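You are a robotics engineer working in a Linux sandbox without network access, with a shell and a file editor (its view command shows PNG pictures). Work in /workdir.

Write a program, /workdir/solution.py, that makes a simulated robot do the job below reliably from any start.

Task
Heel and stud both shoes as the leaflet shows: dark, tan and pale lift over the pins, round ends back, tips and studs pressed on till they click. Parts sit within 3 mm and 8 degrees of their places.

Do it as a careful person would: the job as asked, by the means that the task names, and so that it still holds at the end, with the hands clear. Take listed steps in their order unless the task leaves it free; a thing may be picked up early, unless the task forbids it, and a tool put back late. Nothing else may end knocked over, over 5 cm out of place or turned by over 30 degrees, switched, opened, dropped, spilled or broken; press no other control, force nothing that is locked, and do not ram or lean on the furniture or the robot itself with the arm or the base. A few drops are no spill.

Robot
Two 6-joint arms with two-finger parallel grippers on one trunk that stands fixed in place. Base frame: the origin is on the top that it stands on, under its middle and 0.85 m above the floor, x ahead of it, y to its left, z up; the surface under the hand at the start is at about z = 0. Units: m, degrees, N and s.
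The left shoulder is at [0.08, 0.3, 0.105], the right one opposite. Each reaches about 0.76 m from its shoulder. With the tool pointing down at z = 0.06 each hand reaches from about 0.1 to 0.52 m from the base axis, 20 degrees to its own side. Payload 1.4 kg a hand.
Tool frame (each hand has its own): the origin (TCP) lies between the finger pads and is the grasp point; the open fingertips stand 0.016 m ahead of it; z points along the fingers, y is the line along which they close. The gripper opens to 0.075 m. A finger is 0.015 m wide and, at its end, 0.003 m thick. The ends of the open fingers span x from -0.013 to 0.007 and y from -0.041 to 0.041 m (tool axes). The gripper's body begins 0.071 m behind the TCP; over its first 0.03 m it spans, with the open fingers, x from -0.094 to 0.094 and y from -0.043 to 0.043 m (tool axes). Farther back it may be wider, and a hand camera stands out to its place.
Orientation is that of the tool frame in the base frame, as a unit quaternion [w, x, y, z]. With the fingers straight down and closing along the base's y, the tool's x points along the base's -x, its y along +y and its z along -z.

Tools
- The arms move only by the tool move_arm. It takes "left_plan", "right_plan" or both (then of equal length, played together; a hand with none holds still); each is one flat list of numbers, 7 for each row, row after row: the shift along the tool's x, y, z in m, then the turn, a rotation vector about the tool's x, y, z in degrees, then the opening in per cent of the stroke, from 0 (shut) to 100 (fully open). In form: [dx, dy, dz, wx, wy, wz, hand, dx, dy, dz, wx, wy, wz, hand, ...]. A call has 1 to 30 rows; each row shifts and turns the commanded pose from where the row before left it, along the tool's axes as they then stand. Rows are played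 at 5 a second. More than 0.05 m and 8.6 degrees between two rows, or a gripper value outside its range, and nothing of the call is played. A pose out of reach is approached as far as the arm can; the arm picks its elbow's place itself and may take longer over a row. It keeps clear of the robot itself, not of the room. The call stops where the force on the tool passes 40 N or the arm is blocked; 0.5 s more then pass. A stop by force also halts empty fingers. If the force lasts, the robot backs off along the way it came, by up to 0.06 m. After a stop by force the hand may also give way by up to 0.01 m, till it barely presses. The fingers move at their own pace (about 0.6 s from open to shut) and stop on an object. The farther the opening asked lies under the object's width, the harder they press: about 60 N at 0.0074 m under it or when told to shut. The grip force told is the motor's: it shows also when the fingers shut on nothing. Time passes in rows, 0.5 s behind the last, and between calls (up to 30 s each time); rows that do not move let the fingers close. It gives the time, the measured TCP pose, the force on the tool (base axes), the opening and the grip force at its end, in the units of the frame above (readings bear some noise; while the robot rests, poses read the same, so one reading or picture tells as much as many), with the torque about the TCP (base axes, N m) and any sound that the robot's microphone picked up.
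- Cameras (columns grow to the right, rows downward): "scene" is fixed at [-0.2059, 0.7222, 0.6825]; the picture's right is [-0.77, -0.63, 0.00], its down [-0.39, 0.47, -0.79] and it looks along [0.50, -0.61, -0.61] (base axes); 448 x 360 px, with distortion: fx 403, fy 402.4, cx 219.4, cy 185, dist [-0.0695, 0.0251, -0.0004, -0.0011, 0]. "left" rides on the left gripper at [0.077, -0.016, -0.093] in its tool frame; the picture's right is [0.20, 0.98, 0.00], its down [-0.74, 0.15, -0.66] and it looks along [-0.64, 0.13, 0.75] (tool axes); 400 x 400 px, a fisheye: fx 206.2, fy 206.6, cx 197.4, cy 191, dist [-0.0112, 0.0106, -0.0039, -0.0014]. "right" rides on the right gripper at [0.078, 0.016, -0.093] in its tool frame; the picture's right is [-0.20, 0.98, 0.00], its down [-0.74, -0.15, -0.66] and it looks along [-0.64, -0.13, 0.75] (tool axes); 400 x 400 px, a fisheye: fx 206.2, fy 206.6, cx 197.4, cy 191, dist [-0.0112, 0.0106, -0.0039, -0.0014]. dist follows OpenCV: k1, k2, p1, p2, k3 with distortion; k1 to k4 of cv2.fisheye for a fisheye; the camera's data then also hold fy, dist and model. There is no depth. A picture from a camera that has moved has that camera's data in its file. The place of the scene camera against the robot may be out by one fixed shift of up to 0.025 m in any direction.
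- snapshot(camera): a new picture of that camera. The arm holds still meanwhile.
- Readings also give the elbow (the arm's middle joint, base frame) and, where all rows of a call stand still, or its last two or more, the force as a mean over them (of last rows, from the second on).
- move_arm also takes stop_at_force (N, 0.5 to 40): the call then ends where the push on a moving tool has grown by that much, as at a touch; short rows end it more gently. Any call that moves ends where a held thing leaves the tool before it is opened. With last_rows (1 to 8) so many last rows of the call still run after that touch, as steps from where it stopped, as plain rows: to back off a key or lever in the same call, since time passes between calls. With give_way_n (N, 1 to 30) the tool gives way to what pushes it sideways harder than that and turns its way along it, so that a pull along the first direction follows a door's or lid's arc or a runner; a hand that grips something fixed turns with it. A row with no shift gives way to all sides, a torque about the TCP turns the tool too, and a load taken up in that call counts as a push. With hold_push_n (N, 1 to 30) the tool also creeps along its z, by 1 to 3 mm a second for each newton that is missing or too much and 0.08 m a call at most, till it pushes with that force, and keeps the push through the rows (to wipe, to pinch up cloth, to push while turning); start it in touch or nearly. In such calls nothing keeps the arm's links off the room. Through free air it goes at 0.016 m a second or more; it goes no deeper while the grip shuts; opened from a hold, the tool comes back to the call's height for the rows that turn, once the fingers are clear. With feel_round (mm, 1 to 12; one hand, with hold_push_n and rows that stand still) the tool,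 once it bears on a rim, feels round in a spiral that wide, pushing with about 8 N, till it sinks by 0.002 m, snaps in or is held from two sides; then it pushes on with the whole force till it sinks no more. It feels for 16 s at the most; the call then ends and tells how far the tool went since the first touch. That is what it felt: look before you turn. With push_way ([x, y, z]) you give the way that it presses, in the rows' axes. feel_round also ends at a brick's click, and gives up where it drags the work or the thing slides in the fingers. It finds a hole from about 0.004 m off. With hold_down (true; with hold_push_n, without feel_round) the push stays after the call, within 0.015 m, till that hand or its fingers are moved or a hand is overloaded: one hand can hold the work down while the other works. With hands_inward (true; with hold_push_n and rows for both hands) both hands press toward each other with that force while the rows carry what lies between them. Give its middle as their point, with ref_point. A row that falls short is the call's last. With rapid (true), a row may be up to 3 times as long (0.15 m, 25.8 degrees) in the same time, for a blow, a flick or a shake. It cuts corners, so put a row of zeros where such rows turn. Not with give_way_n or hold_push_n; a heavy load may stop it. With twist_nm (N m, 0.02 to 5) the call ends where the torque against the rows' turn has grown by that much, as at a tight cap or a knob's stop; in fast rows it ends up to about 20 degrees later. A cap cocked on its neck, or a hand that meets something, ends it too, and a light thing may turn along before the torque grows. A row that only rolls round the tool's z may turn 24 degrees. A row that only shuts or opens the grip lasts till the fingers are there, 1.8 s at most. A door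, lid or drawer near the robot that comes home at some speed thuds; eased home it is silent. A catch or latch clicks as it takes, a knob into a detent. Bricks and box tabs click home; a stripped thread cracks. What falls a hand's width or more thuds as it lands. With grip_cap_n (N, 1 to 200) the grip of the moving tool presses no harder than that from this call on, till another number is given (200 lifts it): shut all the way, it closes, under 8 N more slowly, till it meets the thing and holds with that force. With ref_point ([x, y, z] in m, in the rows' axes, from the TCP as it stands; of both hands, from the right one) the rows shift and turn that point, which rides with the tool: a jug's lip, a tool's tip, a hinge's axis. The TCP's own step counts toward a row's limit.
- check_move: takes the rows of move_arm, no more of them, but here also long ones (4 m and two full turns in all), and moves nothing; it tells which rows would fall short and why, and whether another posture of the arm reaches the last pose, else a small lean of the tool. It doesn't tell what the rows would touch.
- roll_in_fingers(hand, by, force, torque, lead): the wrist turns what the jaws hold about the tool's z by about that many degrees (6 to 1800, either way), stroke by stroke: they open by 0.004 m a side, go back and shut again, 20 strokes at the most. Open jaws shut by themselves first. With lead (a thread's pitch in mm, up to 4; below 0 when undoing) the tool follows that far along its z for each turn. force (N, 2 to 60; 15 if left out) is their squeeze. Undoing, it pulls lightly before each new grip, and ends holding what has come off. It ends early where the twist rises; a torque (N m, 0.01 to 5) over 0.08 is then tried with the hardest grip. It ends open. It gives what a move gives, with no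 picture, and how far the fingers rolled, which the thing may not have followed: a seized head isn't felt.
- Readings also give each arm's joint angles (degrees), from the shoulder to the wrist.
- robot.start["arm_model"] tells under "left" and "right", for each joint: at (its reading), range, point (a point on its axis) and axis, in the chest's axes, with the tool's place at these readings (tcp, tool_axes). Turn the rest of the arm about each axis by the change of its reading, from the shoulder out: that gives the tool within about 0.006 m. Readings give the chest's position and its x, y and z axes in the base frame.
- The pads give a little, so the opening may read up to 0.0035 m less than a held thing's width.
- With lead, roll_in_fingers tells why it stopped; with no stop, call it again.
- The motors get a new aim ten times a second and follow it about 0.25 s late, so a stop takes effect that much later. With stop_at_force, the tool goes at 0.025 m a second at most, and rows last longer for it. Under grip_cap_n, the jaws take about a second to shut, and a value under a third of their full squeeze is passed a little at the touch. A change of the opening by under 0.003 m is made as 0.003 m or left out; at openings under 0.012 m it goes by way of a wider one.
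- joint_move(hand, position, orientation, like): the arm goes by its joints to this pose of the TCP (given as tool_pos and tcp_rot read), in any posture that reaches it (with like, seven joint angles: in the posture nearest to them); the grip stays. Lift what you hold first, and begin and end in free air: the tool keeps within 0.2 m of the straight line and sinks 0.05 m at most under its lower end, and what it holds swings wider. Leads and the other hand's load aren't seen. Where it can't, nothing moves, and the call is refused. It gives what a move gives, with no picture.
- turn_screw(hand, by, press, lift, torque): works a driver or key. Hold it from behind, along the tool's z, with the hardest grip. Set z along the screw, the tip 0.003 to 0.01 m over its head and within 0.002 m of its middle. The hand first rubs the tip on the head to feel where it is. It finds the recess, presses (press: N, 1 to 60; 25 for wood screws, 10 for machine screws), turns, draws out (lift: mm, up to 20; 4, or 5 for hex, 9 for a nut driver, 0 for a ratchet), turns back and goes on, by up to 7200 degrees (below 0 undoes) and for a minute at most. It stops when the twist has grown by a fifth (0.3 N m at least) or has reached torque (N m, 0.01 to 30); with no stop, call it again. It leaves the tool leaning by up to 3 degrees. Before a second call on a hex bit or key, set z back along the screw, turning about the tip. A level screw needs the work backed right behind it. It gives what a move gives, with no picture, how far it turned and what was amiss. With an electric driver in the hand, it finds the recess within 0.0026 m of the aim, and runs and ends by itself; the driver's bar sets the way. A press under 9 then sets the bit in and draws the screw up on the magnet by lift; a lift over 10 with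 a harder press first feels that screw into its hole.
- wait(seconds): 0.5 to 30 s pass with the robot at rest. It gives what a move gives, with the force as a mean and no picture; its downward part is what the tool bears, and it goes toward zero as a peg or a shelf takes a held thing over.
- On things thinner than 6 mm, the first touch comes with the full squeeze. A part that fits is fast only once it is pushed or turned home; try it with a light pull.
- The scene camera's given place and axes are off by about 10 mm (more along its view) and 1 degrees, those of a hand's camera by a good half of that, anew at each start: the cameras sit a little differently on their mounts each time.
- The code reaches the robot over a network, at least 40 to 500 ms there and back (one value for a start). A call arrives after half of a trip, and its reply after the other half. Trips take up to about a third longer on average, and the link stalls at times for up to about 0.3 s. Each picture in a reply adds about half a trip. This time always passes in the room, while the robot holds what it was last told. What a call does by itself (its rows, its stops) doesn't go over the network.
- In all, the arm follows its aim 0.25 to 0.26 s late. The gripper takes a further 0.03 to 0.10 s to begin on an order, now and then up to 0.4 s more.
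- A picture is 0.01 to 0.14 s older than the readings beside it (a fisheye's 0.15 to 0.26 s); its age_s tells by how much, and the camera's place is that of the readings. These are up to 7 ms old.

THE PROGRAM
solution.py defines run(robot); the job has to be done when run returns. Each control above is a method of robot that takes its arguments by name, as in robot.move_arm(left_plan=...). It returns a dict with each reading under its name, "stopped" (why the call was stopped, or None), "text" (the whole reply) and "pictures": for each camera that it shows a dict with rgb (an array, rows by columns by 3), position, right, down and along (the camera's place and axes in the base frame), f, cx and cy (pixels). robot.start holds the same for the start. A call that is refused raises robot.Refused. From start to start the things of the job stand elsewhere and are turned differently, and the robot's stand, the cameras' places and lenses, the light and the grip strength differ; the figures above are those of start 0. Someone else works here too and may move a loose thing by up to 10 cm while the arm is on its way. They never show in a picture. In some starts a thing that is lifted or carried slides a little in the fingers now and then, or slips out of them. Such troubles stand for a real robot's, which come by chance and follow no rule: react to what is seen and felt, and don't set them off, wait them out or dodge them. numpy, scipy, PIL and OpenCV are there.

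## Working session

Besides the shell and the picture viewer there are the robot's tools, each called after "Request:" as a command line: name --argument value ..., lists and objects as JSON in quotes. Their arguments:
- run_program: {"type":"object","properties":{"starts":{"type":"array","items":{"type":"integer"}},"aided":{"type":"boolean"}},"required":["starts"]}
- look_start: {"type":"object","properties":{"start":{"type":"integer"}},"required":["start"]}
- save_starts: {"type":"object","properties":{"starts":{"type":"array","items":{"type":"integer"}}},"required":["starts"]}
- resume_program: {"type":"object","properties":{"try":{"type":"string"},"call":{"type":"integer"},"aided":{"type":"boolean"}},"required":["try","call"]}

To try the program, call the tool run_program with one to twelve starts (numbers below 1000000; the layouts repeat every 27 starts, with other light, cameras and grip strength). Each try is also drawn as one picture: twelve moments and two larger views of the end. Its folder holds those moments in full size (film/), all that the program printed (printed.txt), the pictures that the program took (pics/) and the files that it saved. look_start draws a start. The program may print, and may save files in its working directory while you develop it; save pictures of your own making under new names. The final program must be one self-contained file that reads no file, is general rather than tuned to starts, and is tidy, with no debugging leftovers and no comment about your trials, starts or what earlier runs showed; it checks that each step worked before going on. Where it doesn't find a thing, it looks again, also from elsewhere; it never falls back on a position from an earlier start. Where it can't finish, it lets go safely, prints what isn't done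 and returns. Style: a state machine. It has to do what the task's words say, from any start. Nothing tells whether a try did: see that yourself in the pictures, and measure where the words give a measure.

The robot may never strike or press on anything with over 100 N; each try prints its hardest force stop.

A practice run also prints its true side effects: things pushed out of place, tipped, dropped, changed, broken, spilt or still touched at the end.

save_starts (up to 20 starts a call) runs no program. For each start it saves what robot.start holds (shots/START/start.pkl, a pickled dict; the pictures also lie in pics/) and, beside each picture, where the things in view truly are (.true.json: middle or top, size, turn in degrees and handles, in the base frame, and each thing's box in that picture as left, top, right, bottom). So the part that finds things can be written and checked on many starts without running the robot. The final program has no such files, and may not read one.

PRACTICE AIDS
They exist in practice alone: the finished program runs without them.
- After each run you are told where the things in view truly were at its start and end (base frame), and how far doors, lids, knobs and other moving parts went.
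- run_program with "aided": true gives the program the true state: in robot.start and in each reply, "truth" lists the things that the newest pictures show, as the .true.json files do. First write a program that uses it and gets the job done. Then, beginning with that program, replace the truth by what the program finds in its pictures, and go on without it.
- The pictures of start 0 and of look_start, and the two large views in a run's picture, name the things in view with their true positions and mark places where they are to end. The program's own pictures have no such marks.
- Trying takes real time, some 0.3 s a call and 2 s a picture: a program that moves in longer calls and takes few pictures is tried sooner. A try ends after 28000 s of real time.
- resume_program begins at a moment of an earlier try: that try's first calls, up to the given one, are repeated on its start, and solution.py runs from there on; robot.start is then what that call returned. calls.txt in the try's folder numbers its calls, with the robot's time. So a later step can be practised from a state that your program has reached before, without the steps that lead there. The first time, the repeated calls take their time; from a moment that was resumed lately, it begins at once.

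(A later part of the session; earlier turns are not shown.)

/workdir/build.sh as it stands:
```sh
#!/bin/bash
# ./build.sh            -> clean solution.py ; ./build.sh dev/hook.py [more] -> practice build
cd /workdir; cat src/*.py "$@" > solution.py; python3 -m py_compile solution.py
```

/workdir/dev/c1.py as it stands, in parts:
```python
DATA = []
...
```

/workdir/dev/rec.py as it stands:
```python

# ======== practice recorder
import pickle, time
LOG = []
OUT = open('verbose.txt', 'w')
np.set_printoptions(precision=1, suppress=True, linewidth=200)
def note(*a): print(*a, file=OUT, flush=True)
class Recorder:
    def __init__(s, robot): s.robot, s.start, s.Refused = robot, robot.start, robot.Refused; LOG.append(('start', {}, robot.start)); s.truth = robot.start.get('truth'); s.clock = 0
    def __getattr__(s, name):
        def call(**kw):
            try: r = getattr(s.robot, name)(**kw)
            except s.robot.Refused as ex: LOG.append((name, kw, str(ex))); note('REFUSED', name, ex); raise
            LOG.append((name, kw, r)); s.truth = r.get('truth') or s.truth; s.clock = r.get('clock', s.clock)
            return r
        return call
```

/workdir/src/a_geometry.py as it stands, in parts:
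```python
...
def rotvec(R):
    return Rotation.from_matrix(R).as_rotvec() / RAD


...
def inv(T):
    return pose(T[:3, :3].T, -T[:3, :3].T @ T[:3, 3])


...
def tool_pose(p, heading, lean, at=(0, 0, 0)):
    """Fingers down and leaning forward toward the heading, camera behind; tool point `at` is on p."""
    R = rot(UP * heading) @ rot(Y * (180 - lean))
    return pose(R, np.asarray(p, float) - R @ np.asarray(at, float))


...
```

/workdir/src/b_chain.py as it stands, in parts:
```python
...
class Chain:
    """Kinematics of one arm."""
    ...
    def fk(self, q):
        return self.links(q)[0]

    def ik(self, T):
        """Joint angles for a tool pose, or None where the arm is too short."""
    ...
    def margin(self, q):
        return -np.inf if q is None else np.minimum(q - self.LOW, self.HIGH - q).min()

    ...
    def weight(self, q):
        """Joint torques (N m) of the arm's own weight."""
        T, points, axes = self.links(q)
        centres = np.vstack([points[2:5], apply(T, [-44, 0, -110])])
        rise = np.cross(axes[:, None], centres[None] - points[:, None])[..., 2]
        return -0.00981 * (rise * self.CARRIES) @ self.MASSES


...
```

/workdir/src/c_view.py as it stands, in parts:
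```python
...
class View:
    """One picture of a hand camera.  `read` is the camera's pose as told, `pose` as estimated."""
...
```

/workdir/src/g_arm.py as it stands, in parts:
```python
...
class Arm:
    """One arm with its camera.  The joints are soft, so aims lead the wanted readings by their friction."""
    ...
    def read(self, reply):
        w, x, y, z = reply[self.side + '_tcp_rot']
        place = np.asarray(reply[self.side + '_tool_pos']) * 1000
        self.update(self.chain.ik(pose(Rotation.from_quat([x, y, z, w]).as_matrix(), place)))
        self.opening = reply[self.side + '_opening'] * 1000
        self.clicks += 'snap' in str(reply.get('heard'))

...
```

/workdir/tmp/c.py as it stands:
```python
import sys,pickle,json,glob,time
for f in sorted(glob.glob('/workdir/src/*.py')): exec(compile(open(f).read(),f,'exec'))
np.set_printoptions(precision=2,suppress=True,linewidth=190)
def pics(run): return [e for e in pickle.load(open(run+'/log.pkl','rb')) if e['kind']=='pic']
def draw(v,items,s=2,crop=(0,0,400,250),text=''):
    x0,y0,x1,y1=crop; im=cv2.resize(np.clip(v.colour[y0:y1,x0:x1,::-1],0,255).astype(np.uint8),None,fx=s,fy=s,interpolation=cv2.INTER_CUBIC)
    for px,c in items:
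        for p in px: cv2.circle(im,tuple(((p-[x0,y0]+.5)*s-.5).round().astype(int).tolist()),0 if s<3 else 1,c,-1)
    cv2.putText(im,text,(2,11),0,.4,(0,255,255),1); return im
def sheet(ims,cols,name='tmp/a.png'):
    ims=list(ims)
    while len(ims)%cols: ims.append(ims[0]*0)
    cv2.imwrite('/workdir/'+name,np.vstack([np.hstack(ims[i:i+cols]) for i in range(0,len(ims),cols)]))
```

Request:
run_program --starts '[2,4,6,24]' --aided true

```text
start 2: the program ran to its end; ended at 89 s after 67 calls; force stops 0; side effects: none; picture: runs/018_start2/film.png
truly, at the start (base frame, m): shoe jack middle [0.278, 0.057, 0.07], turned -87.0 degrees; dark heel lift middle [0.174, 0.373, 0.005], turned -152.0 degrees; tan heel lift middle [0.361, 0.363, 0.013], turned -90.0 degrees; pale heel lift middle [0.446, 0.363, 0.013], turned -90.0 degrees; dark heel lift middle [0.36, 0.268, 0.013], turned -90.0 degrees; tan heel lift middle [0.445, 0.268, 0.013], turned -90.0 degrees; pale heel lift middle [0.278, 0.268, 0.013], turned -90.0 degrees; rubber heel tip middle [0.317, 0.458, 0.013], turned -90.0 degrees; sole stud middle [0.303, -0.252, 0.017], turned -89.0 degrees; sole stud middle [0.303, -0.208, 0.017], turned 94.0 degrees; sole stud middle [0.42, -0.327, 0.008], turned 107.0 degrees; rubber heel tip middle [0.407, 0.458, 0.013], turned -90.0 degrees; sole stud middle [0.407, -0.356, 0.008], turned -153.0 degrees; sole stud middle [0.218, -0.15, 0.008], turned 126.0 degrees; sole stud middle [0.317, -0.41, 0.01], turned -7.0 degrees; sole stud middle [0.381, -0.404, 0.008], turned -106.0 degrees
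truly, at the end (base frame, m): shoe jack middle [0.278, 0.057, 0.07], turned -87.0 degrees; dark heel lift middle [0.174, 0.373, 0.005], turned -152.0 degrees; tan heel lift middle [0.361, 0.363, 0.013], turned -90.0 degrees; pale heel lift middle [0.446, 0.363, 0.013], turned -90.0 degrees; dark heel lift middle [0.36, 0.268, 0.013], turned -90.0 degrees; tan heel lift middle [0.445, 0.268, 0.013], turned -90.0 degrees; pale heel lift middle [0.278, 0.268, 0.013], turned -90.0 degrees; rubber heel tip middle [0.317, 0.458, 0.013], turned -90.0 degrees; sole stud middle [0.201, -0.213, 0.008], turned -152.0 degrees; sole stud middle [0.303, -0.252, 0.017], turned -89.0 degrees; sole stud middle [0.303, -0.208, 0.017], turned 94.0 degrees; sole stud middle [0.42, -0.327, 0.008], turned 107.0 degrees; rubber heel tip middle [0.407, 0.458, 0.013], turned -90.0 degrees; sole stud middle [0.407, -0.356, 0.008], turned -153.0 degrees; sole stud middle [0.218, -0.15, 0.008], turned 126.0 degrees; sole stud middle [0.317, -0.41, 0.01], turned -7.0 degrees
truly, parts that move: eyelet press ram slides from 0 (shut) to 22 (open) mm: -0 at the start, -0 to -0 on the way, -0 at the end
real 105.01642346382141 Fri Jan  1 21:16:27 2027 robot 89.2 cpu 1.951006438

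start 4: the program crashed; ended at 54 s after 28 calls; force stops 0; side effects: none; picture: runs/018_start4/film.png
truly, at the start (base frame, m): shoe jack middle [0.231, 0.053, 0.07], turned -91.0 degrees; dark heel lift middle [0.175, 0.343, 0.011], turned 165.0 degrees; tan heel lift middle [0.311, 0.363, 0.013], turned -90.0 degrees; pale heel lift middle [0.402, 0.34, 0.013], turned -5.0 degrees; dark heel lift middle [0.31, 0.268, 0.013], turned -90.0 degrees; tan heel lift middle [0.394, 0.268, 0.013], turned -90.0 degrees; pale heel lift middle [0.228, 0.268, 0.013], turned -90.0 degrees; rubber heel tip middle [0.19, 0.462, 0.013], turned 92.0 degrees; sole stud middle [0.152, -0.229, 0.008], turned 28.0 degrees; sole stud middle [0.183, -0.293, 0.016], turned 20.0 degrees; sole stud middle [0.358, -0.199, 0.008], turned -30.0 degrees; rubber heel tip middle [0.357, 0.458, 0.013], turned -90.0 degrees; sole stud middle [0.277, -0.152, 0.009], turned -177.0 degrees; sole stud middle [0.169, -0.157, 0.008], turned -168.0 degrees; sole stud middle [0.313, -0.252, 0.015], turned -12.0 degrees; sole stud middle [0.257, -0.303, 0.017], turned -94.0 degrees
truly, at the end (base frame, m): shoe jack middle [0.231, 0.053, 0.07], turned -91.0 degrees; dark heel lift middle [0.175, 0.343, 0.011], turned 165.0 degrees; tan heel lift middle [0.311, 0.363, 0.013], turned -90.0 degrees; pale heel lift middle [0.402, 0.34, 0.013], turned -5.0 degrees; dark heel lift middle [0.31, 0.268, 0.013], turned -90.0 degrees; tan heel lift middle [0.394, 0.268, 0.013], turned -90.0 degrees; pale heel lift middle [0.228, 0.268, 0.013], turned -90.0 degrees; rubber heel tip middle [0.19, 0.462, 0.013], turned 92.0 degrees; sole stud middle [0.152, -0.229, 0.008], turned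 28.0 degrees; sole stud middle [0.183, -0.293, 0.016], turned 20.0 degrees; sole stud middle [0.358, -0.199, 0.008], turned -30.0 degrees; rubber heel tip middle [0.357, 0.458, 0.013], turned -90.0 degrees; sole stud middle [0.277, -0.152, 0.009], turned -177.0 degrees; sole stud middle [0.169, -0.157, 0.008], turned -168.0 degrees; sole stud middle [0.313, -0.252, 0.015], turned -12.0 degrees; sole stud middle [0.257, -0.303, 0.017], turned -94.0 degrees
real 61.69730186462402 Fri Jan  1 21:16:27 2027 robot None cpu 1.151387489
Traceback (most recent call last):
  File "solution.py", line 971, in run
    try: main(Recorder(robot))
         ~~~~^^^^^^^^^^^^^^^^^
  File "solution.py", line 954, in main
    bench.travel(bench.vantage(np.array(target, float), 245, (5, 15, 25))); arm.anchor(); v = arm.look(); keep(arm, v, 'survey')
    ~~~~~~~~~~~~^^^^^^^^^^^^^^^^^^^^^^^^^^^^^^^^^^^^^^^^^^^^^^^^^^^^^^^^^^
  File "solution.py", line 897, in travel
    start, goal = arm.tool, arm.belief.joints(T)
                            ~~~~~~~~~~~~~~~~~^^^
  File "solution.py", line 605, in joints
    true = self.chain.ik(inv(self.stand()) @ T)
                         ~~~~~~~~~~~~~~~~~~^~~
ValueError: matmul: Input operand 1 does not have enough dimensions (has 0, gufunc core with signature (n?,k),(k,m?)->(n?,m?) requires 1)

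start 6: the program ran to its end; ended at 87 s after 57 calls; force stops 0; side effects: none; picture: runs/018_start6/film.png
truly, at the start (base frame, m): shoe jack middle [0.279, 0.045, 0.07], turned -92.0 degrees; dark heel lift middle [0.239, 0.28, 0.013], turned -144.0 degrees; tan heel lift middle [0.36, 0.363, 0.013], turned -90.0 degrees; pale heel lift middle [0.445, 0.363, 0.013], turned -90.0 degrees; dark heel lift middle [0.359, 0.268, 0.013], turned -90.0 degrees; tan heel lift middle [0.444, 0.268, 0.013], turned -90.0 degrees; pale heel lift middle [0.235, 0.471, 0.013], turned 140.0 degrees; rubber heel tip middle [0.317, 0.458, 0.013], turned -90.0 degrees; sole stud middle [0.211, -0.235, 0.009], turned -91.0 degrees; sole stud middle [0.27, -0.247, 0.02], turned -90.0 degrees; sole stud middle [0.301, -0.278, 0.016], turned 89.0 degrees; sole stud middle [0.408, -0.373, 0.008], turned 126.0 degrees; rubber heel tip middle [0.415, 0.453, 0.013], turned 4.0 degrees; sole stud middle [0.315, -0.41, 0.008], turned 153.0 degrees; sole stud middle [0.396, -0.322, 0.008], turned 62.0 degrees; sole stud middle [0.357, -0.405, 0.008], turned 21.0 degrees
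truly, at the end (base frame, m): shoe jack middle [0.279, 0.045, 0.07], turned -92.0 degrees; dark heel lift middle [0.239, 0.28, 0.013], turned -144.0 degrees; tan heel lift middle [0.36, 0.363, 0.013], turned -90.0 degrees; pale heel lift middle [0.445, 0.363, 0.013], turned -90.0 degrees; dark heel lift middle [0.359, 0.268, 0.013], turned -90.0 degrees; tan heel lift middle [0.444, 0.268, 0.013], turned -90.0 degrees; pale heel lift middle [0.162, 0.498, 0.005], turned 142.0 degrees; rubber heel tip middle [0.317, 0.458, 0.013], turned -90.0 degrees; sole stud middle [0.211, -0.235, 0.009], turned -91.0 degrees; sole stud middle [0.27, -0.247, 0.02], turned -90.0 degrees; sole stud middle [0.301, -0.278, 0.016], turned 89.0 degrees; sole stud middle [0.408, -0.373, 0.008], turned 126.0 degrees; rubber heel tip middle [0.415, 0.453, 0.013], turned 4.0 degrees; sole stud middle [0.315, -0.41, 0.008], turned 153.0 degrees; sole stud middle [0.396, -0.322, 0.008], turned 62.0 degrees; sole stud middle [0.357, -0.405, 0.008], turned 21.0 degrees
truly, parts that move: parcel scale tare button slides from 0 (shut) to 2 (open) mm: -0 at the start, -0 to -0 on the way, -0 at the end
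real 102.79303455352783 Fri Jan  1 21:16:27 2027 robot 87.0 cpu 1.819440727

start 24: the program ran to its end; ended at 91 s after 55 calls; force stops 0; side effects: none; picture: runs/018_start24/film.png
truly, at the start (base frame, m): shoe jack middle [0.283, 0.045, 0.07], turned -88.0 degrees; dark heel lift middle [0.233, 0.364, 0.013], turned 167.0 degrees; tan heel lift middle [0.185, 0.239, 0.005], turned -162.0 degrees; pale heel lift middle [0.445, 0.363, 0.013], turned -90.0 degrees; dark heel lift middle [0.236, 0.463, 0.013], turned -47.0 degrees; tan heel lift middle [0.444, 0.268, 0.013], turned -90.0 degrees; pale heel lift middle [0.277, 0.268, 0.013], turned -90.0 degrees; rubber heel tip middle [0.394, 0.438, 0.013], turned 98.0 degrees; sole stud middle [0.317, -0.176, 0.015], turned -132.0 degrees; sole stud middle [0.245, -0.284, 0.016], turned -116.0 degrees; sole stud middle [0.391, -0.41, 0.008], turned 148.0 degrees; rubber heel tip middle [0.342, 0.368, 0.013], turned 72.0 degrees; sole stud middle [0.3, -0.303, 0.016], turned 39.0 degrees; sole stud middle [0.307, -0.362, 0.016], turned -6.0 degrees; sole stud middle [0.189, -0.159, 0.008], turned 79.0 degrees; sole stud middle [0.381, -0.146, 0.008], turned -1.0 degrees
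truly, at the end (base frame, m): shoe jack middle [0.283, 0.045, 0.07], turned -88.0 degrees; dark heel lift middle [0.233, 0.364, 0.013], turned 167.0 degrees; tan heel lift middle [0.185, 0.239, 0.005], turned -162.0 degrees; pale heel lift middle [0.445, 0.363, 0.013], turned -90.0 degrees; dark heel lift middle [0.236, 0.463, 0.013], turned -47.0 degrees; tan heel lift middle [0.444, 0.268, 0.013], turned -90.0 degrees; pale heel lift middle [0.277, 0.268, 0.013], turned -90.0 degrees; rubber heel tip middle [0.394, 0.438, 0.013], turned 98.0 degrees; sole stud middle [0.317, -0.176, 0.015], turned -132.0 degrees; sole stud middle [0.245, -0.284, 0.016], turned -116.0 degrees; sole stud middle [0.202, -0.246, 0.008], turned -98.0 degrees; sole stud middle [0.391, -0.41, 0.008], turned 148.0 degrees; rubber heel tip middle [0.342, 0.368, 0.013], turned 72.0 degrees; sole stud middle [0.3, -0.303, 0.016], turned 39.0 degrees; sole stud middle [0.307, -0.362, 0.016], turned -6.0 degrees; sole stud middle [0.381, -0.146, 0.008], turned -1.0 degrees
truly, parts that move: eyelet press ram slides from 0 (shut) to 22 (open) mm: 19.4 at the start, 0 to 19.4 on the way, 0 at the end
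real 101.21378803253174 Fri Jan  1 21:16:27 2027 robot 91.2 cpu 1.842035134
```

```bash
cd /workdir
grep -h jack runs/018_*/verbose.txt | tr '\n' ';'; echo; cut -c1-110 runs/018_start24/verbose.txt | grep follow | tail -22; python3 - <<'E'
exec(open('/workdir/tmp/c.py').read())
ims=[]
for e in pics('/workdir/runs/018_start24'):
    v=View(e['pic']); ims.append(draw(v,[],1,text=e['side'][0]+' '+e['tag']))
print(len(ims)); sheet(ims[:20],4)
E
```

```text
jack 0.8695652173913043 60 7 1.5044147976916786;jack 0.7976190476190477 67 4 2.250437142812955;jack 0.85 17 3 0.4489593004537678;jack 0.7835051546391752 76 4 1.5311163297106383;jack 0.7931034482758621 69 4 3.225312761979321;jack 0.8421052631578947 16 3 1.7654306357265899;jack 0.9178082191780822 67 6 1.3885382770929562;jack 0.8295454545454546 73 4 1.6551956252263076;jack 0.8846153846153846 23 5 0.9732053421104147;jack 0.8064516129032258 75 4 1.389884180529206;jack 0.7857142857142857 66 3 1.5190274396582208;jack 0.875 21 5 2.4907714729576593;jack 0.9206349206349206 58 6 1.160108613811457;jack 0.8235294117647058 70 3 2.215624810192909;jack 0.875 21 4 1.4057033370928966;jack 0.8021978021978022 73 4 2.4920249410912656;jack 0.8024691358024691 65 3 7.532857435350183;jack 0.625 10 0 1.4331685361950188;jack 0.9090909090909091 70 5 0.4036350829673705;jack 0.8072289156626506 67 3 1.6970680418881134;jack 0.875 21 4 0.4615591177775124;jack 0.7938144329896907 77 4 1.5535283908259314;jack 0.7790697674418605 67 4 2.4221427136264455;jack 0.9130434782608695 21 4 2.2842392896676103;
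l follow 8 dt 3.0 err [ 0.6 -0.7  0.4 -1.6  0.4  3.3] tool [263.5 182.  186. ]
l follow 13 dt 4.4 err [-0.  -0.8  0.8 -0.8  1.6  1.7] tool [378.5 177.2 191.6]
l follow 13 dt 4.4 err [-0.6 -1.4  1.1  0.1  0.1  1.9] tool [315.5 357.  158.8]
l follow 9 dt 3.4 err [-0.3 -0.3  0.  -0.  -0.3 -0. ] tool [174.5 342.1 158.3]
l follow 5 dt 2.5 err [-0.2  0.5 -1.  -0.1 -0.  -0.1] tool [263.5 392.1  94.1]
l follow 6 dt 2.8 err [ 0.2 -0.3  0.2 -0.   0.1  0.1] tool [216.7 256.4  83.5]
l follow 8 dt 3.2 err [-0.5 -0.2 -0.   0.1 -0.3 -0.4] tool [272.9 462.6  92.6]
l follow 7 dt 2.9 err [ 0.2  0.3 -0.8  0.4 -0.  -0.2] tool [301.5 319.9 152.3]
r follow 12 dt 3.8 err [ 0.3 -0.2 -0.1  0.1 -0.3 -0.2] tool [ 248.8 -119.5  216.1]
r follow 8 dt 3.2 err [ 0.3 -0.  -0.1  0.  -0.2  0. ] tool [262.  -94.  185.6]
r follow 13 dt 4.4 err [-0.5 -0.3  0.3 -0.3 -0.1  0.2] tool [378.7 -86.5 190.1]
r follow 10 dt 3.6 err [-0.2  0.2 -0.3  0.1 -0.3  0.3] tool [ 346.7 -319.2  158.3]
r follow 7 dt 3.2 err [ 0.1 -0.1  0.   0.2 -0.3 -0.3] tool [ 205.7 -282.1  157.8]
r follow 7 dt 3.0 err [ 0.2  0.  -0.3 -0.1  0.3 -0.1] tool [ 346.6 -191.8   76.4]
r follow 6 dt 3.0 err [ 0.2  0.1 -0.1 -0.1  0.3  0.2] tool [ 304.4 -176.8   53.9]
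r follow 6 dt 2.8 err [-0.1 -0.3 -0.   0.2 -0.1 -0.3] tool [ 227.  -261.7   68.9]
r follow 11 dt 3.3 err [ 0.4  0.7 -4.7  3.7  0.3  0.4] tool [ 187.7 -244.    67.5]
r follow 21 dt 6.1 err [ 2.6 -3.  -4.9  8.4 -0.2  1.2] tool [ 348.3 -404.3  112.9]
r follow 5 dt 2.7 err [0.7 0.2 0.  0.2 1.3 0.5] tool [ 378.  -408.9   47.1]
r follow 5 dt 2.6 err [ 0.  -0.2  0.1  0.3  0.3  0.1] tool [ 270.1 -373.5   83.9]
r follow 4 dt 2.3 err [-0.   0.4 -0.1 -0.1 -0.1 -0.1] tool [ 295.6 -358.6   53.7]
r follow 17 dt 5.2 err [-0.2 -0.2 -0.3 -0.5  0.1 -0. ] tool [ 302.9 -320.8  152.5]
21
```

View /workdir/tmp/a.png

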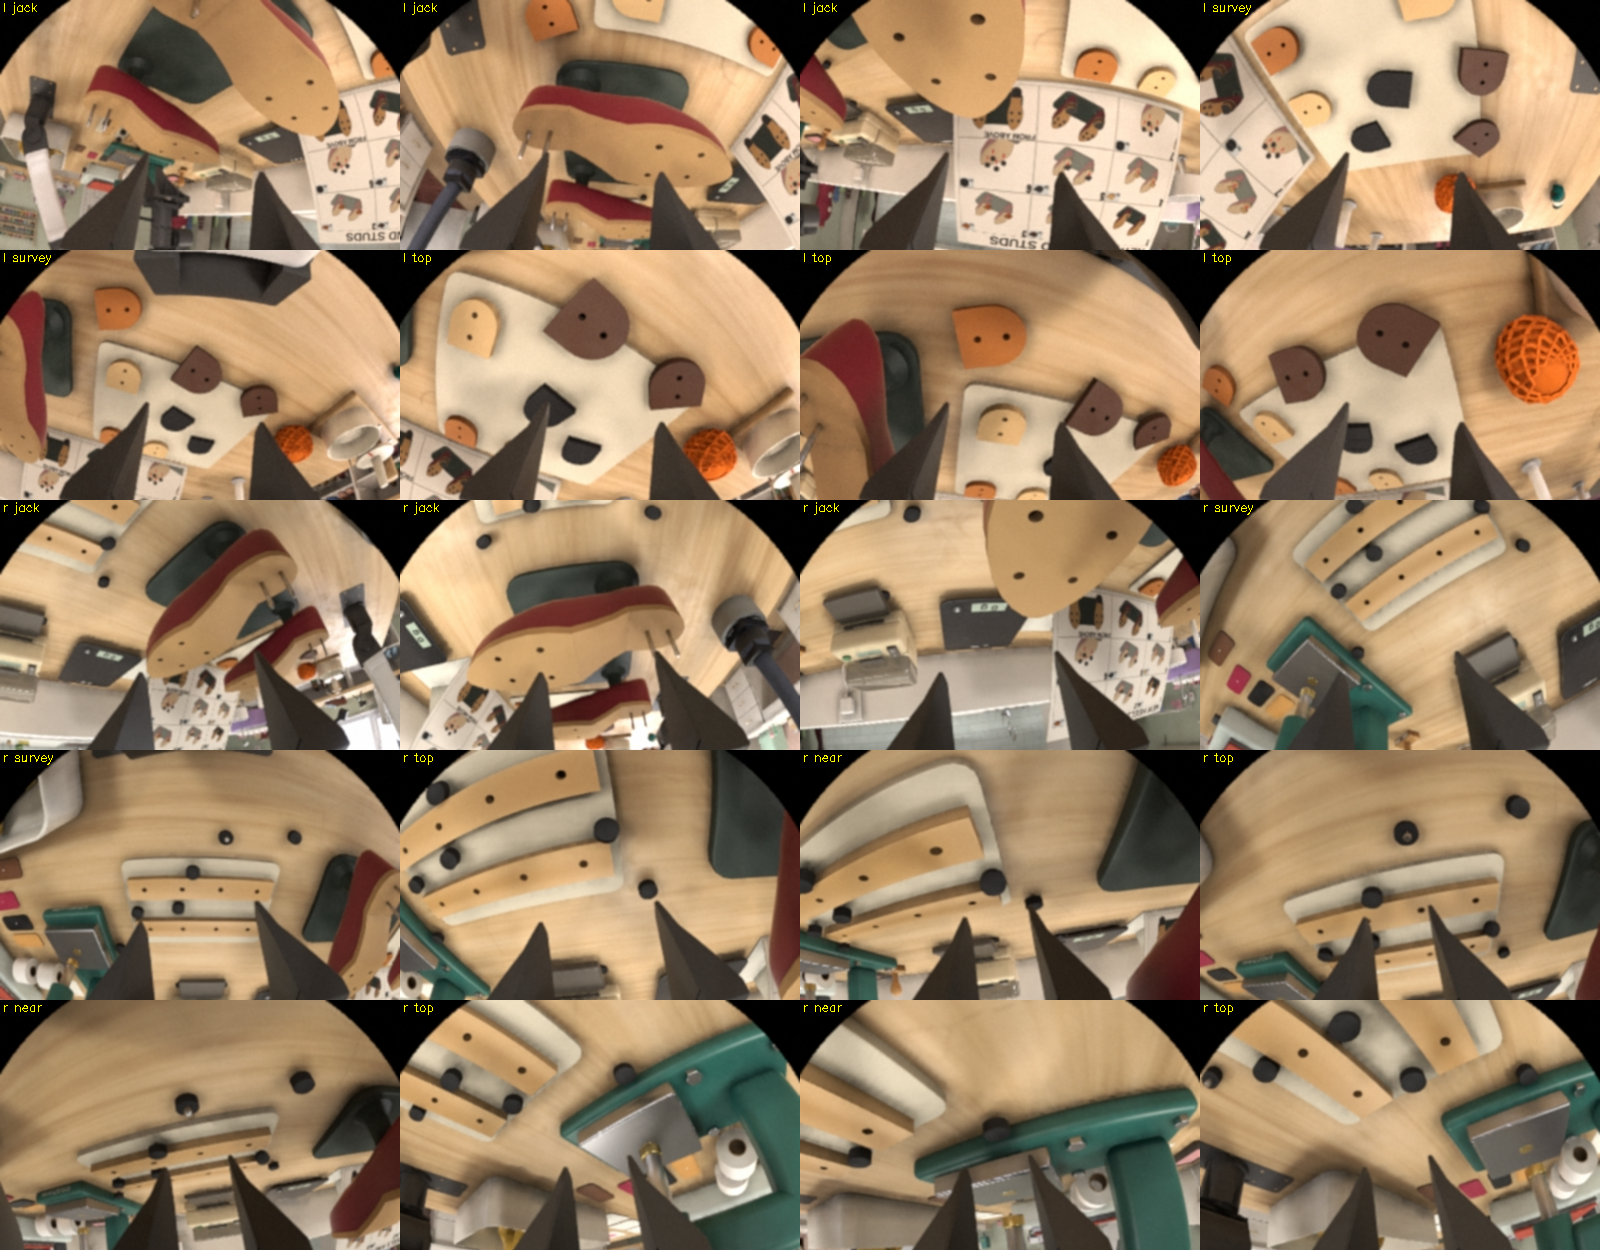

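```bash
cd /workdir && python3 - <<'E'
exec(open('/workdir/tmp/c.py').read())
S={}
for r in glob.glob('runs/0*/log.pkl'):
    for e in pickle.load(open(r,'rb')):
        for x in (e.get('truth') or (e.get('r') or {}).get('truth') or []) if isinstance(e,dict) else []:
            if not any(k in x['name'] for k in ('stud','heel l','heel t','jack')): S[(r.split('_')[1][:8],x['name'])]={k:v for k,v in x.items() if k!='box'}
for k,v in S.items(): print(k,v)
D=pickle.load(open('runs/018_start24/log.pkl','rb')); ch=Chain('right')
for e in [e for e in D if e['kind']=='follow' and e['side']=='right'][8:11]:
    print('want',e['path'][-1],ch.fk(e['path'][-1])[:3,3],'got',e['q'],ch.fk(e['q'])[:3,3],'cam',(ch.fk(e['path'][-1])@ch.camera)[:3,3])
E
tail -22 runs/018_start24/calls.txt | cut -c1-170; ls runs/018_start24/film; python3 -c "
import cv2,glob,numpy as np
f=sorted(glob.glob('/workdir/runs/018_start24/film/*'))[-6:]; ims=[cv2.imread(x) for x in f]; print([i.shape for i in ims])
cv2.imwrite('/workdir/tmp/a.png',np.vstack([np.hstack([cv2.resize(i,(500,400)) for i in ims[k:k+3]]) for k in (0,3)]))"
```

```text
('start0/l', 'heel board') {'name': 'heel board', 'centre': [0.31, 0.363, 0.004], 'size': [0.28, 0.25, 0.008], 'yaw': -90.0, 'tilt': 0, 'foot_top_z': [0.0, 0.008]}
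('start0/l', 'shoe leaflet') {'name': 'shoe leaflet', 'centre': [0.55, 0.258, 0.133], 'size': [0.4, 0.193, 0.265], 'yaw': -90.0, 'tilt': 0, 'foot_top_z': [0.0, 0.265]}
('start2/l', 'heel board') {'name': 'heel board', 'centre': [0.36, 0.363, 0.004], 'size': [0.28, 0.25, 0.008], 'yaw': -90.0, 'tilt': 0, 'foot_top_z': [0.0, 0.008]}
('start2/l', 'eyelet press ram') {'name': 'eyelet press ram', 'centre': [0.37, -0.48, 0.109], 'moves': 'slides', 'axis': [0.0, 0.0, -1.0], 'now': -0.0, 'shut_open': [0.0, 0.022]}
('start0/l', 'parcel scale tare button') {'name': 'parcel scale tare button', 'centre': [0.514, -0.095, 0.019], 'handles': [[0.514, -0.095, 0.021]], 'moves': 'slides', 'axis': [0.0, 0.0, -1.0], 'now': -0.0, 'shut_open': [0.0, 0.002]}
('start0/l', 'ball of yarn') {'name': 'ball of yarn', 'centre': [0.23, 0.58, 0.03], 'size': [0.07, 0.07, 0.059], 'yaw': 90.0, 'tilt': 0, 'foot_top_z': [0.0, 0.059]}
('start0/l', 'parcel scale') {'name': 'parcel scale', 'centre': [0.6, -0.04, 0.009], 'size': [0.17, 0.22, 0.018], 'yaw': -90.0, 'tilt': 0, 'foot_top_z': [0.0, 0.018]}
('start4/l', 'heel board') {'name': 'heel board', 'centre': [0.31, 0.363, 0.004], 'size': [0.28, 0.25, 0.008], 'yaw': -90.0, 'tilt': 0, 'foot_top_z': [0.0, 0.008]}
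('start4/l', 'shoe leaflet') {'name': 'shoe leaflet', 'centre': [0.55, 0.258, 0.133], 'size': [0.4, 0.193, 0.265], 'yaw': -90.0, 'tilt': 0, 'foot_top_z': [0.0, 0.265]}
('start24/', 'heel board') {'name': 'heel board', 'centre': [0.36, 0.363, 0.004], 'size': [0.28, 0.25, 0.008], 'yaw': -90.0, 'tilt': 0, 'foot_top_z': [0.0, 0.008]}
('start24/', 'eyelet press ram') {'name': 'eyelet press ram', 'centre': [0.37, -0.48, 0.109], 'moves': 'slides', 'axis': [0.0, 0.0, -1.0], 'now': 0.0, 'shut_open': [0.0, 0.022]}
('start0/l', 'label printer power switch') {'name': 'label printer power switch', 'centre': [0.54, -0.21, 0.073], 'handles': [[0.529, -0.21, 0.075]], 'moves': 'turns', 'axis': [0.0, 1.0, 0.0], 'pivot': [0.54, -0.21, 0.072], 'now': -7.0, 'shut_open': [-7.0, 7.0]}
('start6/l', 'heel board') {'name': 'heel board', 'centre': [0.36, 0.363, 0.004], 'size': [0.28, 0.25, 0.008], 'yaw': -90.0, 'tilt': 0, 'foot_top_z': [0.0, 0.008]}
want [ 41.03 -56.12 154.05  51.38 110.87  33.02] [ 190.63 -234.86   54.59] got [ 41.4  -55.42 149.33  55.09 111.16  33.41] [ 191.1 -234.    75.4] cam [  72.02 -225.08   84.23]
want [-17.3   12.75 100.6   69.33 113.72 100.84] [ 361.12 -422.14   77.  ] got [-14.73   9.75  95.72  77.69 113.52 101.99] [ 355.5 -405.2  114.1] cam [ 423.46 -331.98  132.01]
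want [ -8.78  17.23 103.38  60.75 124.04  94.98] [ 385.23 -407.27   47.85] got [ -8.11  17.48 103.39  60.93 125.36  95.5 ] [ 385.3 -407.1   47.8] cam [ 425.86 -296.89   82.63]
34 56.2 s snapshot
35 58.9 s move_arm
36 59.9 s joint_move
37 60.3 s snapshot
38 62.9 s move_arm
39 63.2 s snapshot
40 65.7 s move_arm
41 66.8 s joint_move
42 67.1 s snapshot
43 70.1 s move_arm
44 70.5 s snapshot
45 76.2 s move_arm
46 77.3 s joint_move
47 77.7 s snapshot
48 80.0 s move_arm
49 80.3 s snapshot
50 82.6 s move_arm
51 83.7 s joint_move
52 84.0 s snapshot
53 86.0 s move_arm
54 86.3 s snapshot
55 91.2 s move_arm
00_0s.png
01_7s.png
02_21s.png
03_27s.png
04_33s.png
05_39s.png
06_52s.png
07_59s.png
08_66s.png
09_76s.png
10_91s.png
11_91s.png
[(400, 640, 3), (400, 640, 3), (400, 640, 3), (400, 640, 3), (400, 640, 3), (400, 640, 3)]
```

View /workdir/tmp/a.png

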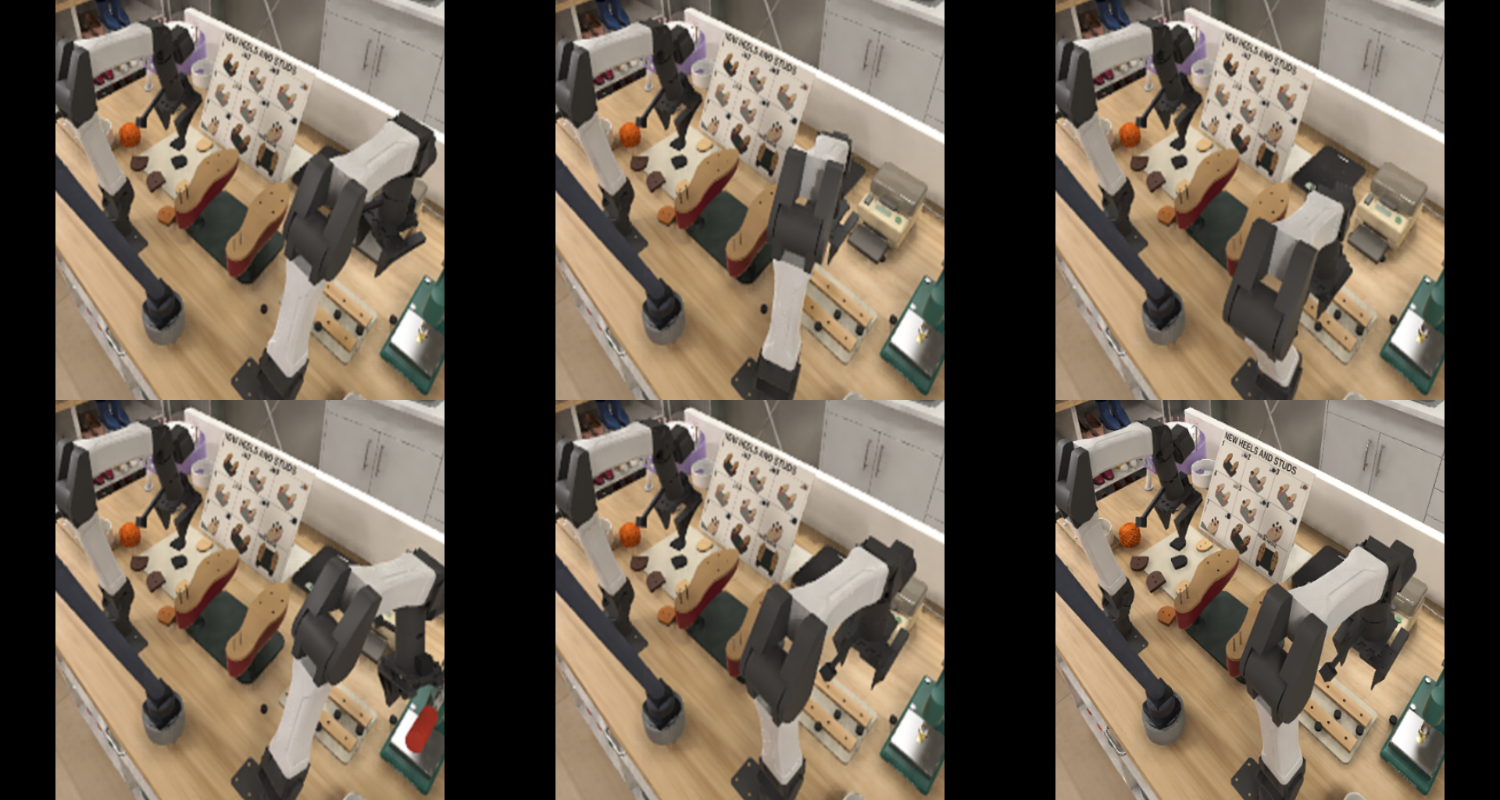

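```bash
cd /workdir
python3 - <<'E'
exec(open('/workdir/tmp/c.py').read())
R=[]
for r in sorted(glob.glob('runs/018_*/log.pkl')):
    D=pickle.load(open(r,'rb'))
    for a,b in zip(D,D[1:]):
        if a['kind']=='follow' and b['kind']=='pic' and b['tag'] in('top','survey'):
            lag=a['aim']-b['q']
            if abs(lag).max()<2: R.append((lag,a['way'],Chain(a['side']).weight(b['q']),b['q']-a['q'],a['path'][-1]-a['q0'],r,a['side']))
L,W,G,M,TR=(np.array([x[i] for x in R]) for i in range(5)); print(len(L),'moved by anchor std',M.std(0))
for j in range(6):
    ok=(abs(M[:,j])<.08)|(np.sign(M[:,j])==W[:,j])
    A=np.c_[W[:,j],np.ones(len(L)),G[:,j],W[:,j]*abs(G[:,j])][ok]; c=np.linalg.lstsq(A,L[ok,j],rcond=None)[0]
    print(j,ok.sum(),'+',L[ok&(W[:,j]>0),j].mean().round(2),L[ok&(W[:,j]>0),j].std().round(2),'-',L[ok&(W[:,j]<0),j].mean().round(2),L[ok&(W[:,j]<0),j].std().round(2),'fit',c,'res',(A@c-L[ok,j]).std().round(2),'g',G[:,j].min().round(1),G[:,j].max().round(1))
for x in R[:14]: print(x[0],x[1],x[3])
E
cat > dev/c2.py <<'E'
def run(robot):
    arm = Arm(robot, 'right'); ch = arm.chain; out = []; rng = np.random.default_rng(0); T0 = ch.fk(arm.q); n = 0
    while len(out) < 500:
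        p = [rng.uniform(100, 260), rng.uniform(-450, -120), rng.uniform(10, 90)]; h = rng.uniform(-180, 180); l = rng.choice([-30, -6, 10, 20, 35, 35])
        if len(out) >= 400: p = [rng.uniform(90, 200), rng.uniform(-120, 200), rng.uniform(100, 200)]; l = rng.choice([10, 20, 30])
        T = tool_pose(p, h, l); q = ch.ik(T)
        if ch.margin(q) < 2: continue
        poses = [ch.fk(x) for x in np.linspace(arm.q, q, 4)]; plan = []
        for a, b in zip(poses, poses[1:]):
            s = inv(a) @ b; plan += [*s[:3, 3] / 1000, *rotvec(s[:3, :3]), 60]
        try: r = robot.check_move(right_plan=[float(x) for x in plan])
        except robot.Refused as ex: r = {'text': 'REFUSED ' + str(ex)}
        out.append((p, h, l, q, r))
    import pickle; pickle.dump(out, open('log.pkl', 'wb'))
E
./build.sh dev/c2.py
```

```text
36 moved by anchor std [0.23 0.57 0.53 0.17 0.11 0.52]
0 26 + 0.19 0.18 - -0.14 0.23 fit [0.16 0.02 0.   0.  ] res 0.21 g 0.0 0.0
1 25 + 0.37 0.23 - -0.26 0.18 fit [-0.11 -0.12 -0.01  0.14] res 0.14 g 0.2 6.1
2 29 + 0.31 0.11 - -0.51 0.22 fit [ 3.35 -2.48  0.57 -0.7 ] res 0.16 g 3.9 4.3
3 32 + 0.36 0.17 - -0.32 0.16 fit [ 0.25  0.08 -0.32  0.52] res 0.16 g -0.1 0.3
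4 27 + 0.34 0.15 - -0.28 0.17 fit [ 0.35  0.03  0.64 -0.72] res 0.15 g -0.2 0.1
5 23 + 0.19 0.21 - -0.26 0.26 fit [ 0.23 -0.04  0.    0.  ] res 0.24 g -0.0 0.0
[-0.34  0.13 -0.36  0.37  0.09 -0.32] [-1.  1. -1.  1.  1.  1.] [-0.13  2.62 -2.56  0.69  0.01 -2.24]
[-0.53  0.01  0.2   0.66 -0.45 -0.74] [-1. -1.  1.  1. -1. -1.] [ 0.36  0.09  0.02 -0.15  0.08  0.24]
[-0.56 -0.12  0.47 -0.43 -0.38 -0.62] [-1.  1.  1. -1. -1. -1.] [ 0.01  0.01  0.32 -0.17  0.02 -0.25]
[-0.54  0.7  -0.87 -0.14 -0.58 -0.28] [-1.  1. -1.  1. -1. -1.] [ 0.09  0.05 -0.07 -0.04  0.06  0.07]
[-0.18  0.29 -0.52  0.33 -0.2   0.26] [-1.  1. -1.  1. -1.  1.] [-0.23 -0.03  0.05  0.02 -0.02  0.08]
[ 0.55 -0.24  0.27  0.36  0.02 -0.33] [ 1. -1.  1.  1. -1. -1.] [-0.06 -0.08  0.07  0.15 -0.06  0.07]
[ 0.33  0.37 -0.45 -0.36  0.49  0.41] [ 1.  1. -1. -1.  1.  1.] [ 0.11 -0.21  0.26 -0.2  -0.05  0.34]
[ 0.22  0.69 -0.85  0.79  0.27  0.15] [ 1.  1. -1.  1.  1.  1.] [ 0.07 -0.22  0.19 -0.09 -0.07  0.19]
[ 0.05 -0.57  0.19  0.55 -0.2   0.57] [-1. -1.  1.  1. -1.  1.] [-0.16  0.05 -0.04  0.24 -0.07  0.21]
[ 0.25 -0.04  0.3   0.11 -0.28 -0.13] [ 1. -1.  1.  1. -1. -1.] [ 0.12 -0.24  0.29 -0.09 -0.32 -0.09]
[-0.15  0.59 -0.76  0.53 -0.22  0.32] [-1.  1. -1.  1. -1.  1.] [-0.2  -0.02 -0.03 -0.06 -0.09  0.06]
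[ 0.08  0.31 -0.6   0.37  0.5  -0.19] [-1.  1. -1.  1.  1.  1.] [-0.06  1.83 -1.53  0.23 -0.13 -1.36]
[ 0.35 -0.14  0.32  0.43 -0.07  0.18] [-1. -1.  1.  1. -1. -1.] [-0.58 -0.16  0.12  0.23 -0.23 -0.61]
[-0.14  0.32 -0.02 -0.42  0.58  0.46] [-1.  1. -1. -1.  1.  1.] [-0.12 -0.04  0.02  0.02 -0.07 -0.15]
```

Request:
run_program --starts '[0]' --aided true

```text
start 0: the program ran to its end; ended at 119 s after 500 calls; force stops 0; side effects: none; picture: runs/019_start0/film.png
truly, at the start (base frame, m): shoe jack middle [0.235, 0.058, 0.07], turned -90.0 degrees; dark heel lift middle [0.171, 0.415, 0.01], turned -176.0 degrees; tan heel lift middle [0.268, 0.351, 0.013], turned -106.0 degrees; pale heel lift middle [0.395, 0.363, 0.013], turned -90.0 degrees; dark heel lift middle [0.309, 0.268, 0.013], turned -90.0 degrees; tan heel lift middle [0.394, 0.268, 0.013], turned -90.0 degrees; pale heel lift middle [0.228, 0.268, 0.013], turned -90.0 degrees; rubber heel tip middle [0.274, 0.442, 0.013], turned 44.0 degrees; sole stud middle [0.249, -0.22, 0.016], turned -133.0 degrees; sole stud middle [0.148, -0.218, 0.008], turned 173.0 degrees; sole stud middle [0.371, -0.157, 0.008], turned -109.0 degrees; rubber heel tip middle [0.357, 0.458, 0.013], turned -90.0 degrees; sole stud middle [0.364, -0.321, 0.008], turned 48.0 degrees; sole stud middle [0.367, -0.244, 0.008], turned -81.0 degrees; sole stud middle [0.245, -0.403, 0.008], turned -95.0 degrees; sole stud middle [0.331, -0.163, 0.016], turned 159.0 degrees
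truly, at the end (base frame, m): shoe jack middle [0.235, 0.058, 0.07], turned -90.0 degrees; dark heel lift middle [0.171, 0.415, 0.01], turned -176.0 degrees; tan heel lift middle [0.268, 0.351, 0.013], turned -106.0 degrees; pale heel lift middle [0.395, 0.363, 0.013], turned -90.0 degrees; dark heel lift middle [0.309, 0.268, 0.013], turned -90.0 degrees; tan heel lift middle [0.394, 0.268, 0.013], turned -90.0 degrees; pale heel lift middle [0.228, 0.268, 0.013], turned -90.0 degrees; rubber heel tip middle [0.274, 0.442, 0.013], turned 44.0 degrees; sole stud middle [0.249, -0.22, 0.016], turned -133.0 degrees; sole stud middle [0.148, -0.218, 0.008], turned 173.0 degrees; sole stud middle [0.371, -0.157, 0.008], turned -109.0 degrees; rubber heel tip middle [0.357, 0.458, 0.013], turned -90.0 degrees; sole stud middle [0.364, -0.321, 0.008], turned 48.0 degrees; sole stud middle [0.367, -0.244, 0.008], turned -81.0 degrees; sole stud middle [0.245, -0.403, 0.008], turned -95.0 degrees; sole stud middle [0.331, -0.163, 0.016], turned 159.0 degrees
```

```bash
cd /workdir && python3 - <<'E'
exec(open('/workdir/tmp/c.py').read())
import re,collections
D=pickle.load(open('runs/019_start0/log.pkl','rb')); print(D[0][4])
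print(collections.Counter(re.sub(r'[-\d.]+','#',d[4]['text'])[:230] for d in D).most_common(6))
E
```

```text
{'stopped': None, 'text': "right hand would fall short: row 3 (row 3: the arm would meet the robot's body; short by 0.024 m and 5.0 degrees; no clear posture reaches the last pose from here; it does with the tool turned by [-11.0, 8.0, -6.0] degrees about the base axes)", 'right hand would fall short': "row 3 (row 3: the arm would meet the robot's body; short by 0.024 m and 5.0 degrees; no clear posture reaches the last pose from here; it does with the tool turned by [-11.0, 8.0, -6.0] degrees about the base axes)", 'truth': [{'name': 'shoe jack', 'centre': [0.235, 0.058, 0.07], 'size': [0.281, 0.235, 0.14], 'yaw': -90.0, 'tilt': 0, 'foot_top_z': [0.0, 0.14]}, {'name': 'dark heel lift', 'centre': [0.171, 0.415, 0.01], 'size': [0.058, 0.057, 0.01], 'yaw': -176.0, 'tilt': 11, 'foot_top_z': [0.0, 0.021]}, {'name': 'tan heel lift', 'centre': [0.268, 0.351, 0.013], 'size': [0.054, 0.055, 0.01], 'yaw': -106.0, 'tilt': 0, 'foot_top_z': [0.008, 0.018]}, {'name': 'pale heel lift', 'centre': [0.395, 0.363, 0.013], 'size': [0.05, 0.053, 0.01], 'yaw': -90.0, 'tilt': 0, 'foot_top_z': [0.008, 0.018]}, {'name': 'dark heel lift', 'centre': [0.309, 0.268, 0.013], 'size': [0.058, 0.057, 0.01], 'yaw': -90.0, 'tilt': 0, 'foot_top_z': [0.008, 0.018]}, {'name': 'tan heel lift', 'centre': [0.394, 0.268, 0.013], 'size': [0.054, 0.055, 0.01], 'yaw': -90.0, 'tilt': 0, 'foot_top_z': [0.008, 0.018]}, {'name': 'pale heel lift', 'centre': [0.228, 0.268, 0.013], 'size': [0.05, 0.053, 0.01], 'yaw': -90.0, 'tilt': 0, 'foot_top_z': [0.008, 0.018]}, {'name': 'rubber heel tip', 'centre': [0.274, 0.442, 0.013], 'size': [0.047, 0.052, 0.009], 'yaw': 44.0, 'tilt': 0, 'foot_top_z': [0.008, 0.017]}, {'name':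 'sole stud', 'centre': [0.249, -0.22, 0.016], 'size': [0.018, 0.018, 0.016], 'yaw': -133.0, 'tilt': 0, 'foot_top_z': [0.008, 0.024]}, {'name': 'sole stud', 'centre': [0.148, -0.218, 0.008], 'size': [0.018, 0.018, 0.016], 'yaw': 173.0, 'tilt': 180, 'foot_top_z': [0.0, 0.016]}, {'name': 'sole stud', 'centre': [0.371, -0.157, 0.008], 'size': [0.018, 0.018, 0.016], 'yaw': -109.0, 'tilt': 0, 'foot_top_z': [0.0, 0.016]}, {'name': 'rubber heel tip', 'centre': [0.357, 0.458, 0.013], 'size': [0.047, 0.052, 0.009], 'yaw': -90.0, 'tilt': 0, 'foot_top_z': [0.008, 0.017]}, {'name': 'sole stud', 'centre': [0.364, -0.321, 0.008], 'size': [0.018, 0.018, 0.016], 'yaw': 48.0, 'tilt': 180, 'foot_top_z': [0.0, 0.016]}, {'name': 'sole stud', 'centre': [0.367, -0.244, 0.008], 'size': [0.018, 0.018, 0.016], 'yaw': -81.0, 'tilt': 0, 'foot_top_z': [0.0, 0.016]}, {'name': 'sole stud', 'centre': [0.245, -0.403, 0.008], 'size': [0.018, 0.018, 0.016], 'yaw': -95.0, 'tilt': 0, 'foot_top_z': [0.0, 0.016]}, {'name': 'sole stud', 'centre': [0.331, -0.163, 0.016], 'size': [0.018, 0.018, 0.016], 'yaw': 159.0, 'tilt': 0, 'foot_top_z': [0.008, 0.024]}], 'pictures': {}}
[('every row is in reach', 349), ("right hand would fall short: row # (row #: the arm would meet the robot's body; short by # m and # degrees; no clear posture reaches the last pose from here; it does with the tool turned by [#, #, #] degrees about the base axes)", 79), ("right hand would fall short: row # (row #: the arm would meet the robot's body; short by # m and # degrees; no clear posture reaches the last pose from here)", 69), ("right hand would fall short: row #, # (row #: the arm would meet the robot's body; short by # m and # degrees; no clear posture reaches the last pose from here)", 2), ("right hand would fall short: row # (row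 #: the arm would meet the robot's body; short by # m and # degrees; another posture of the arm reaches the last pose)", 1)]
```

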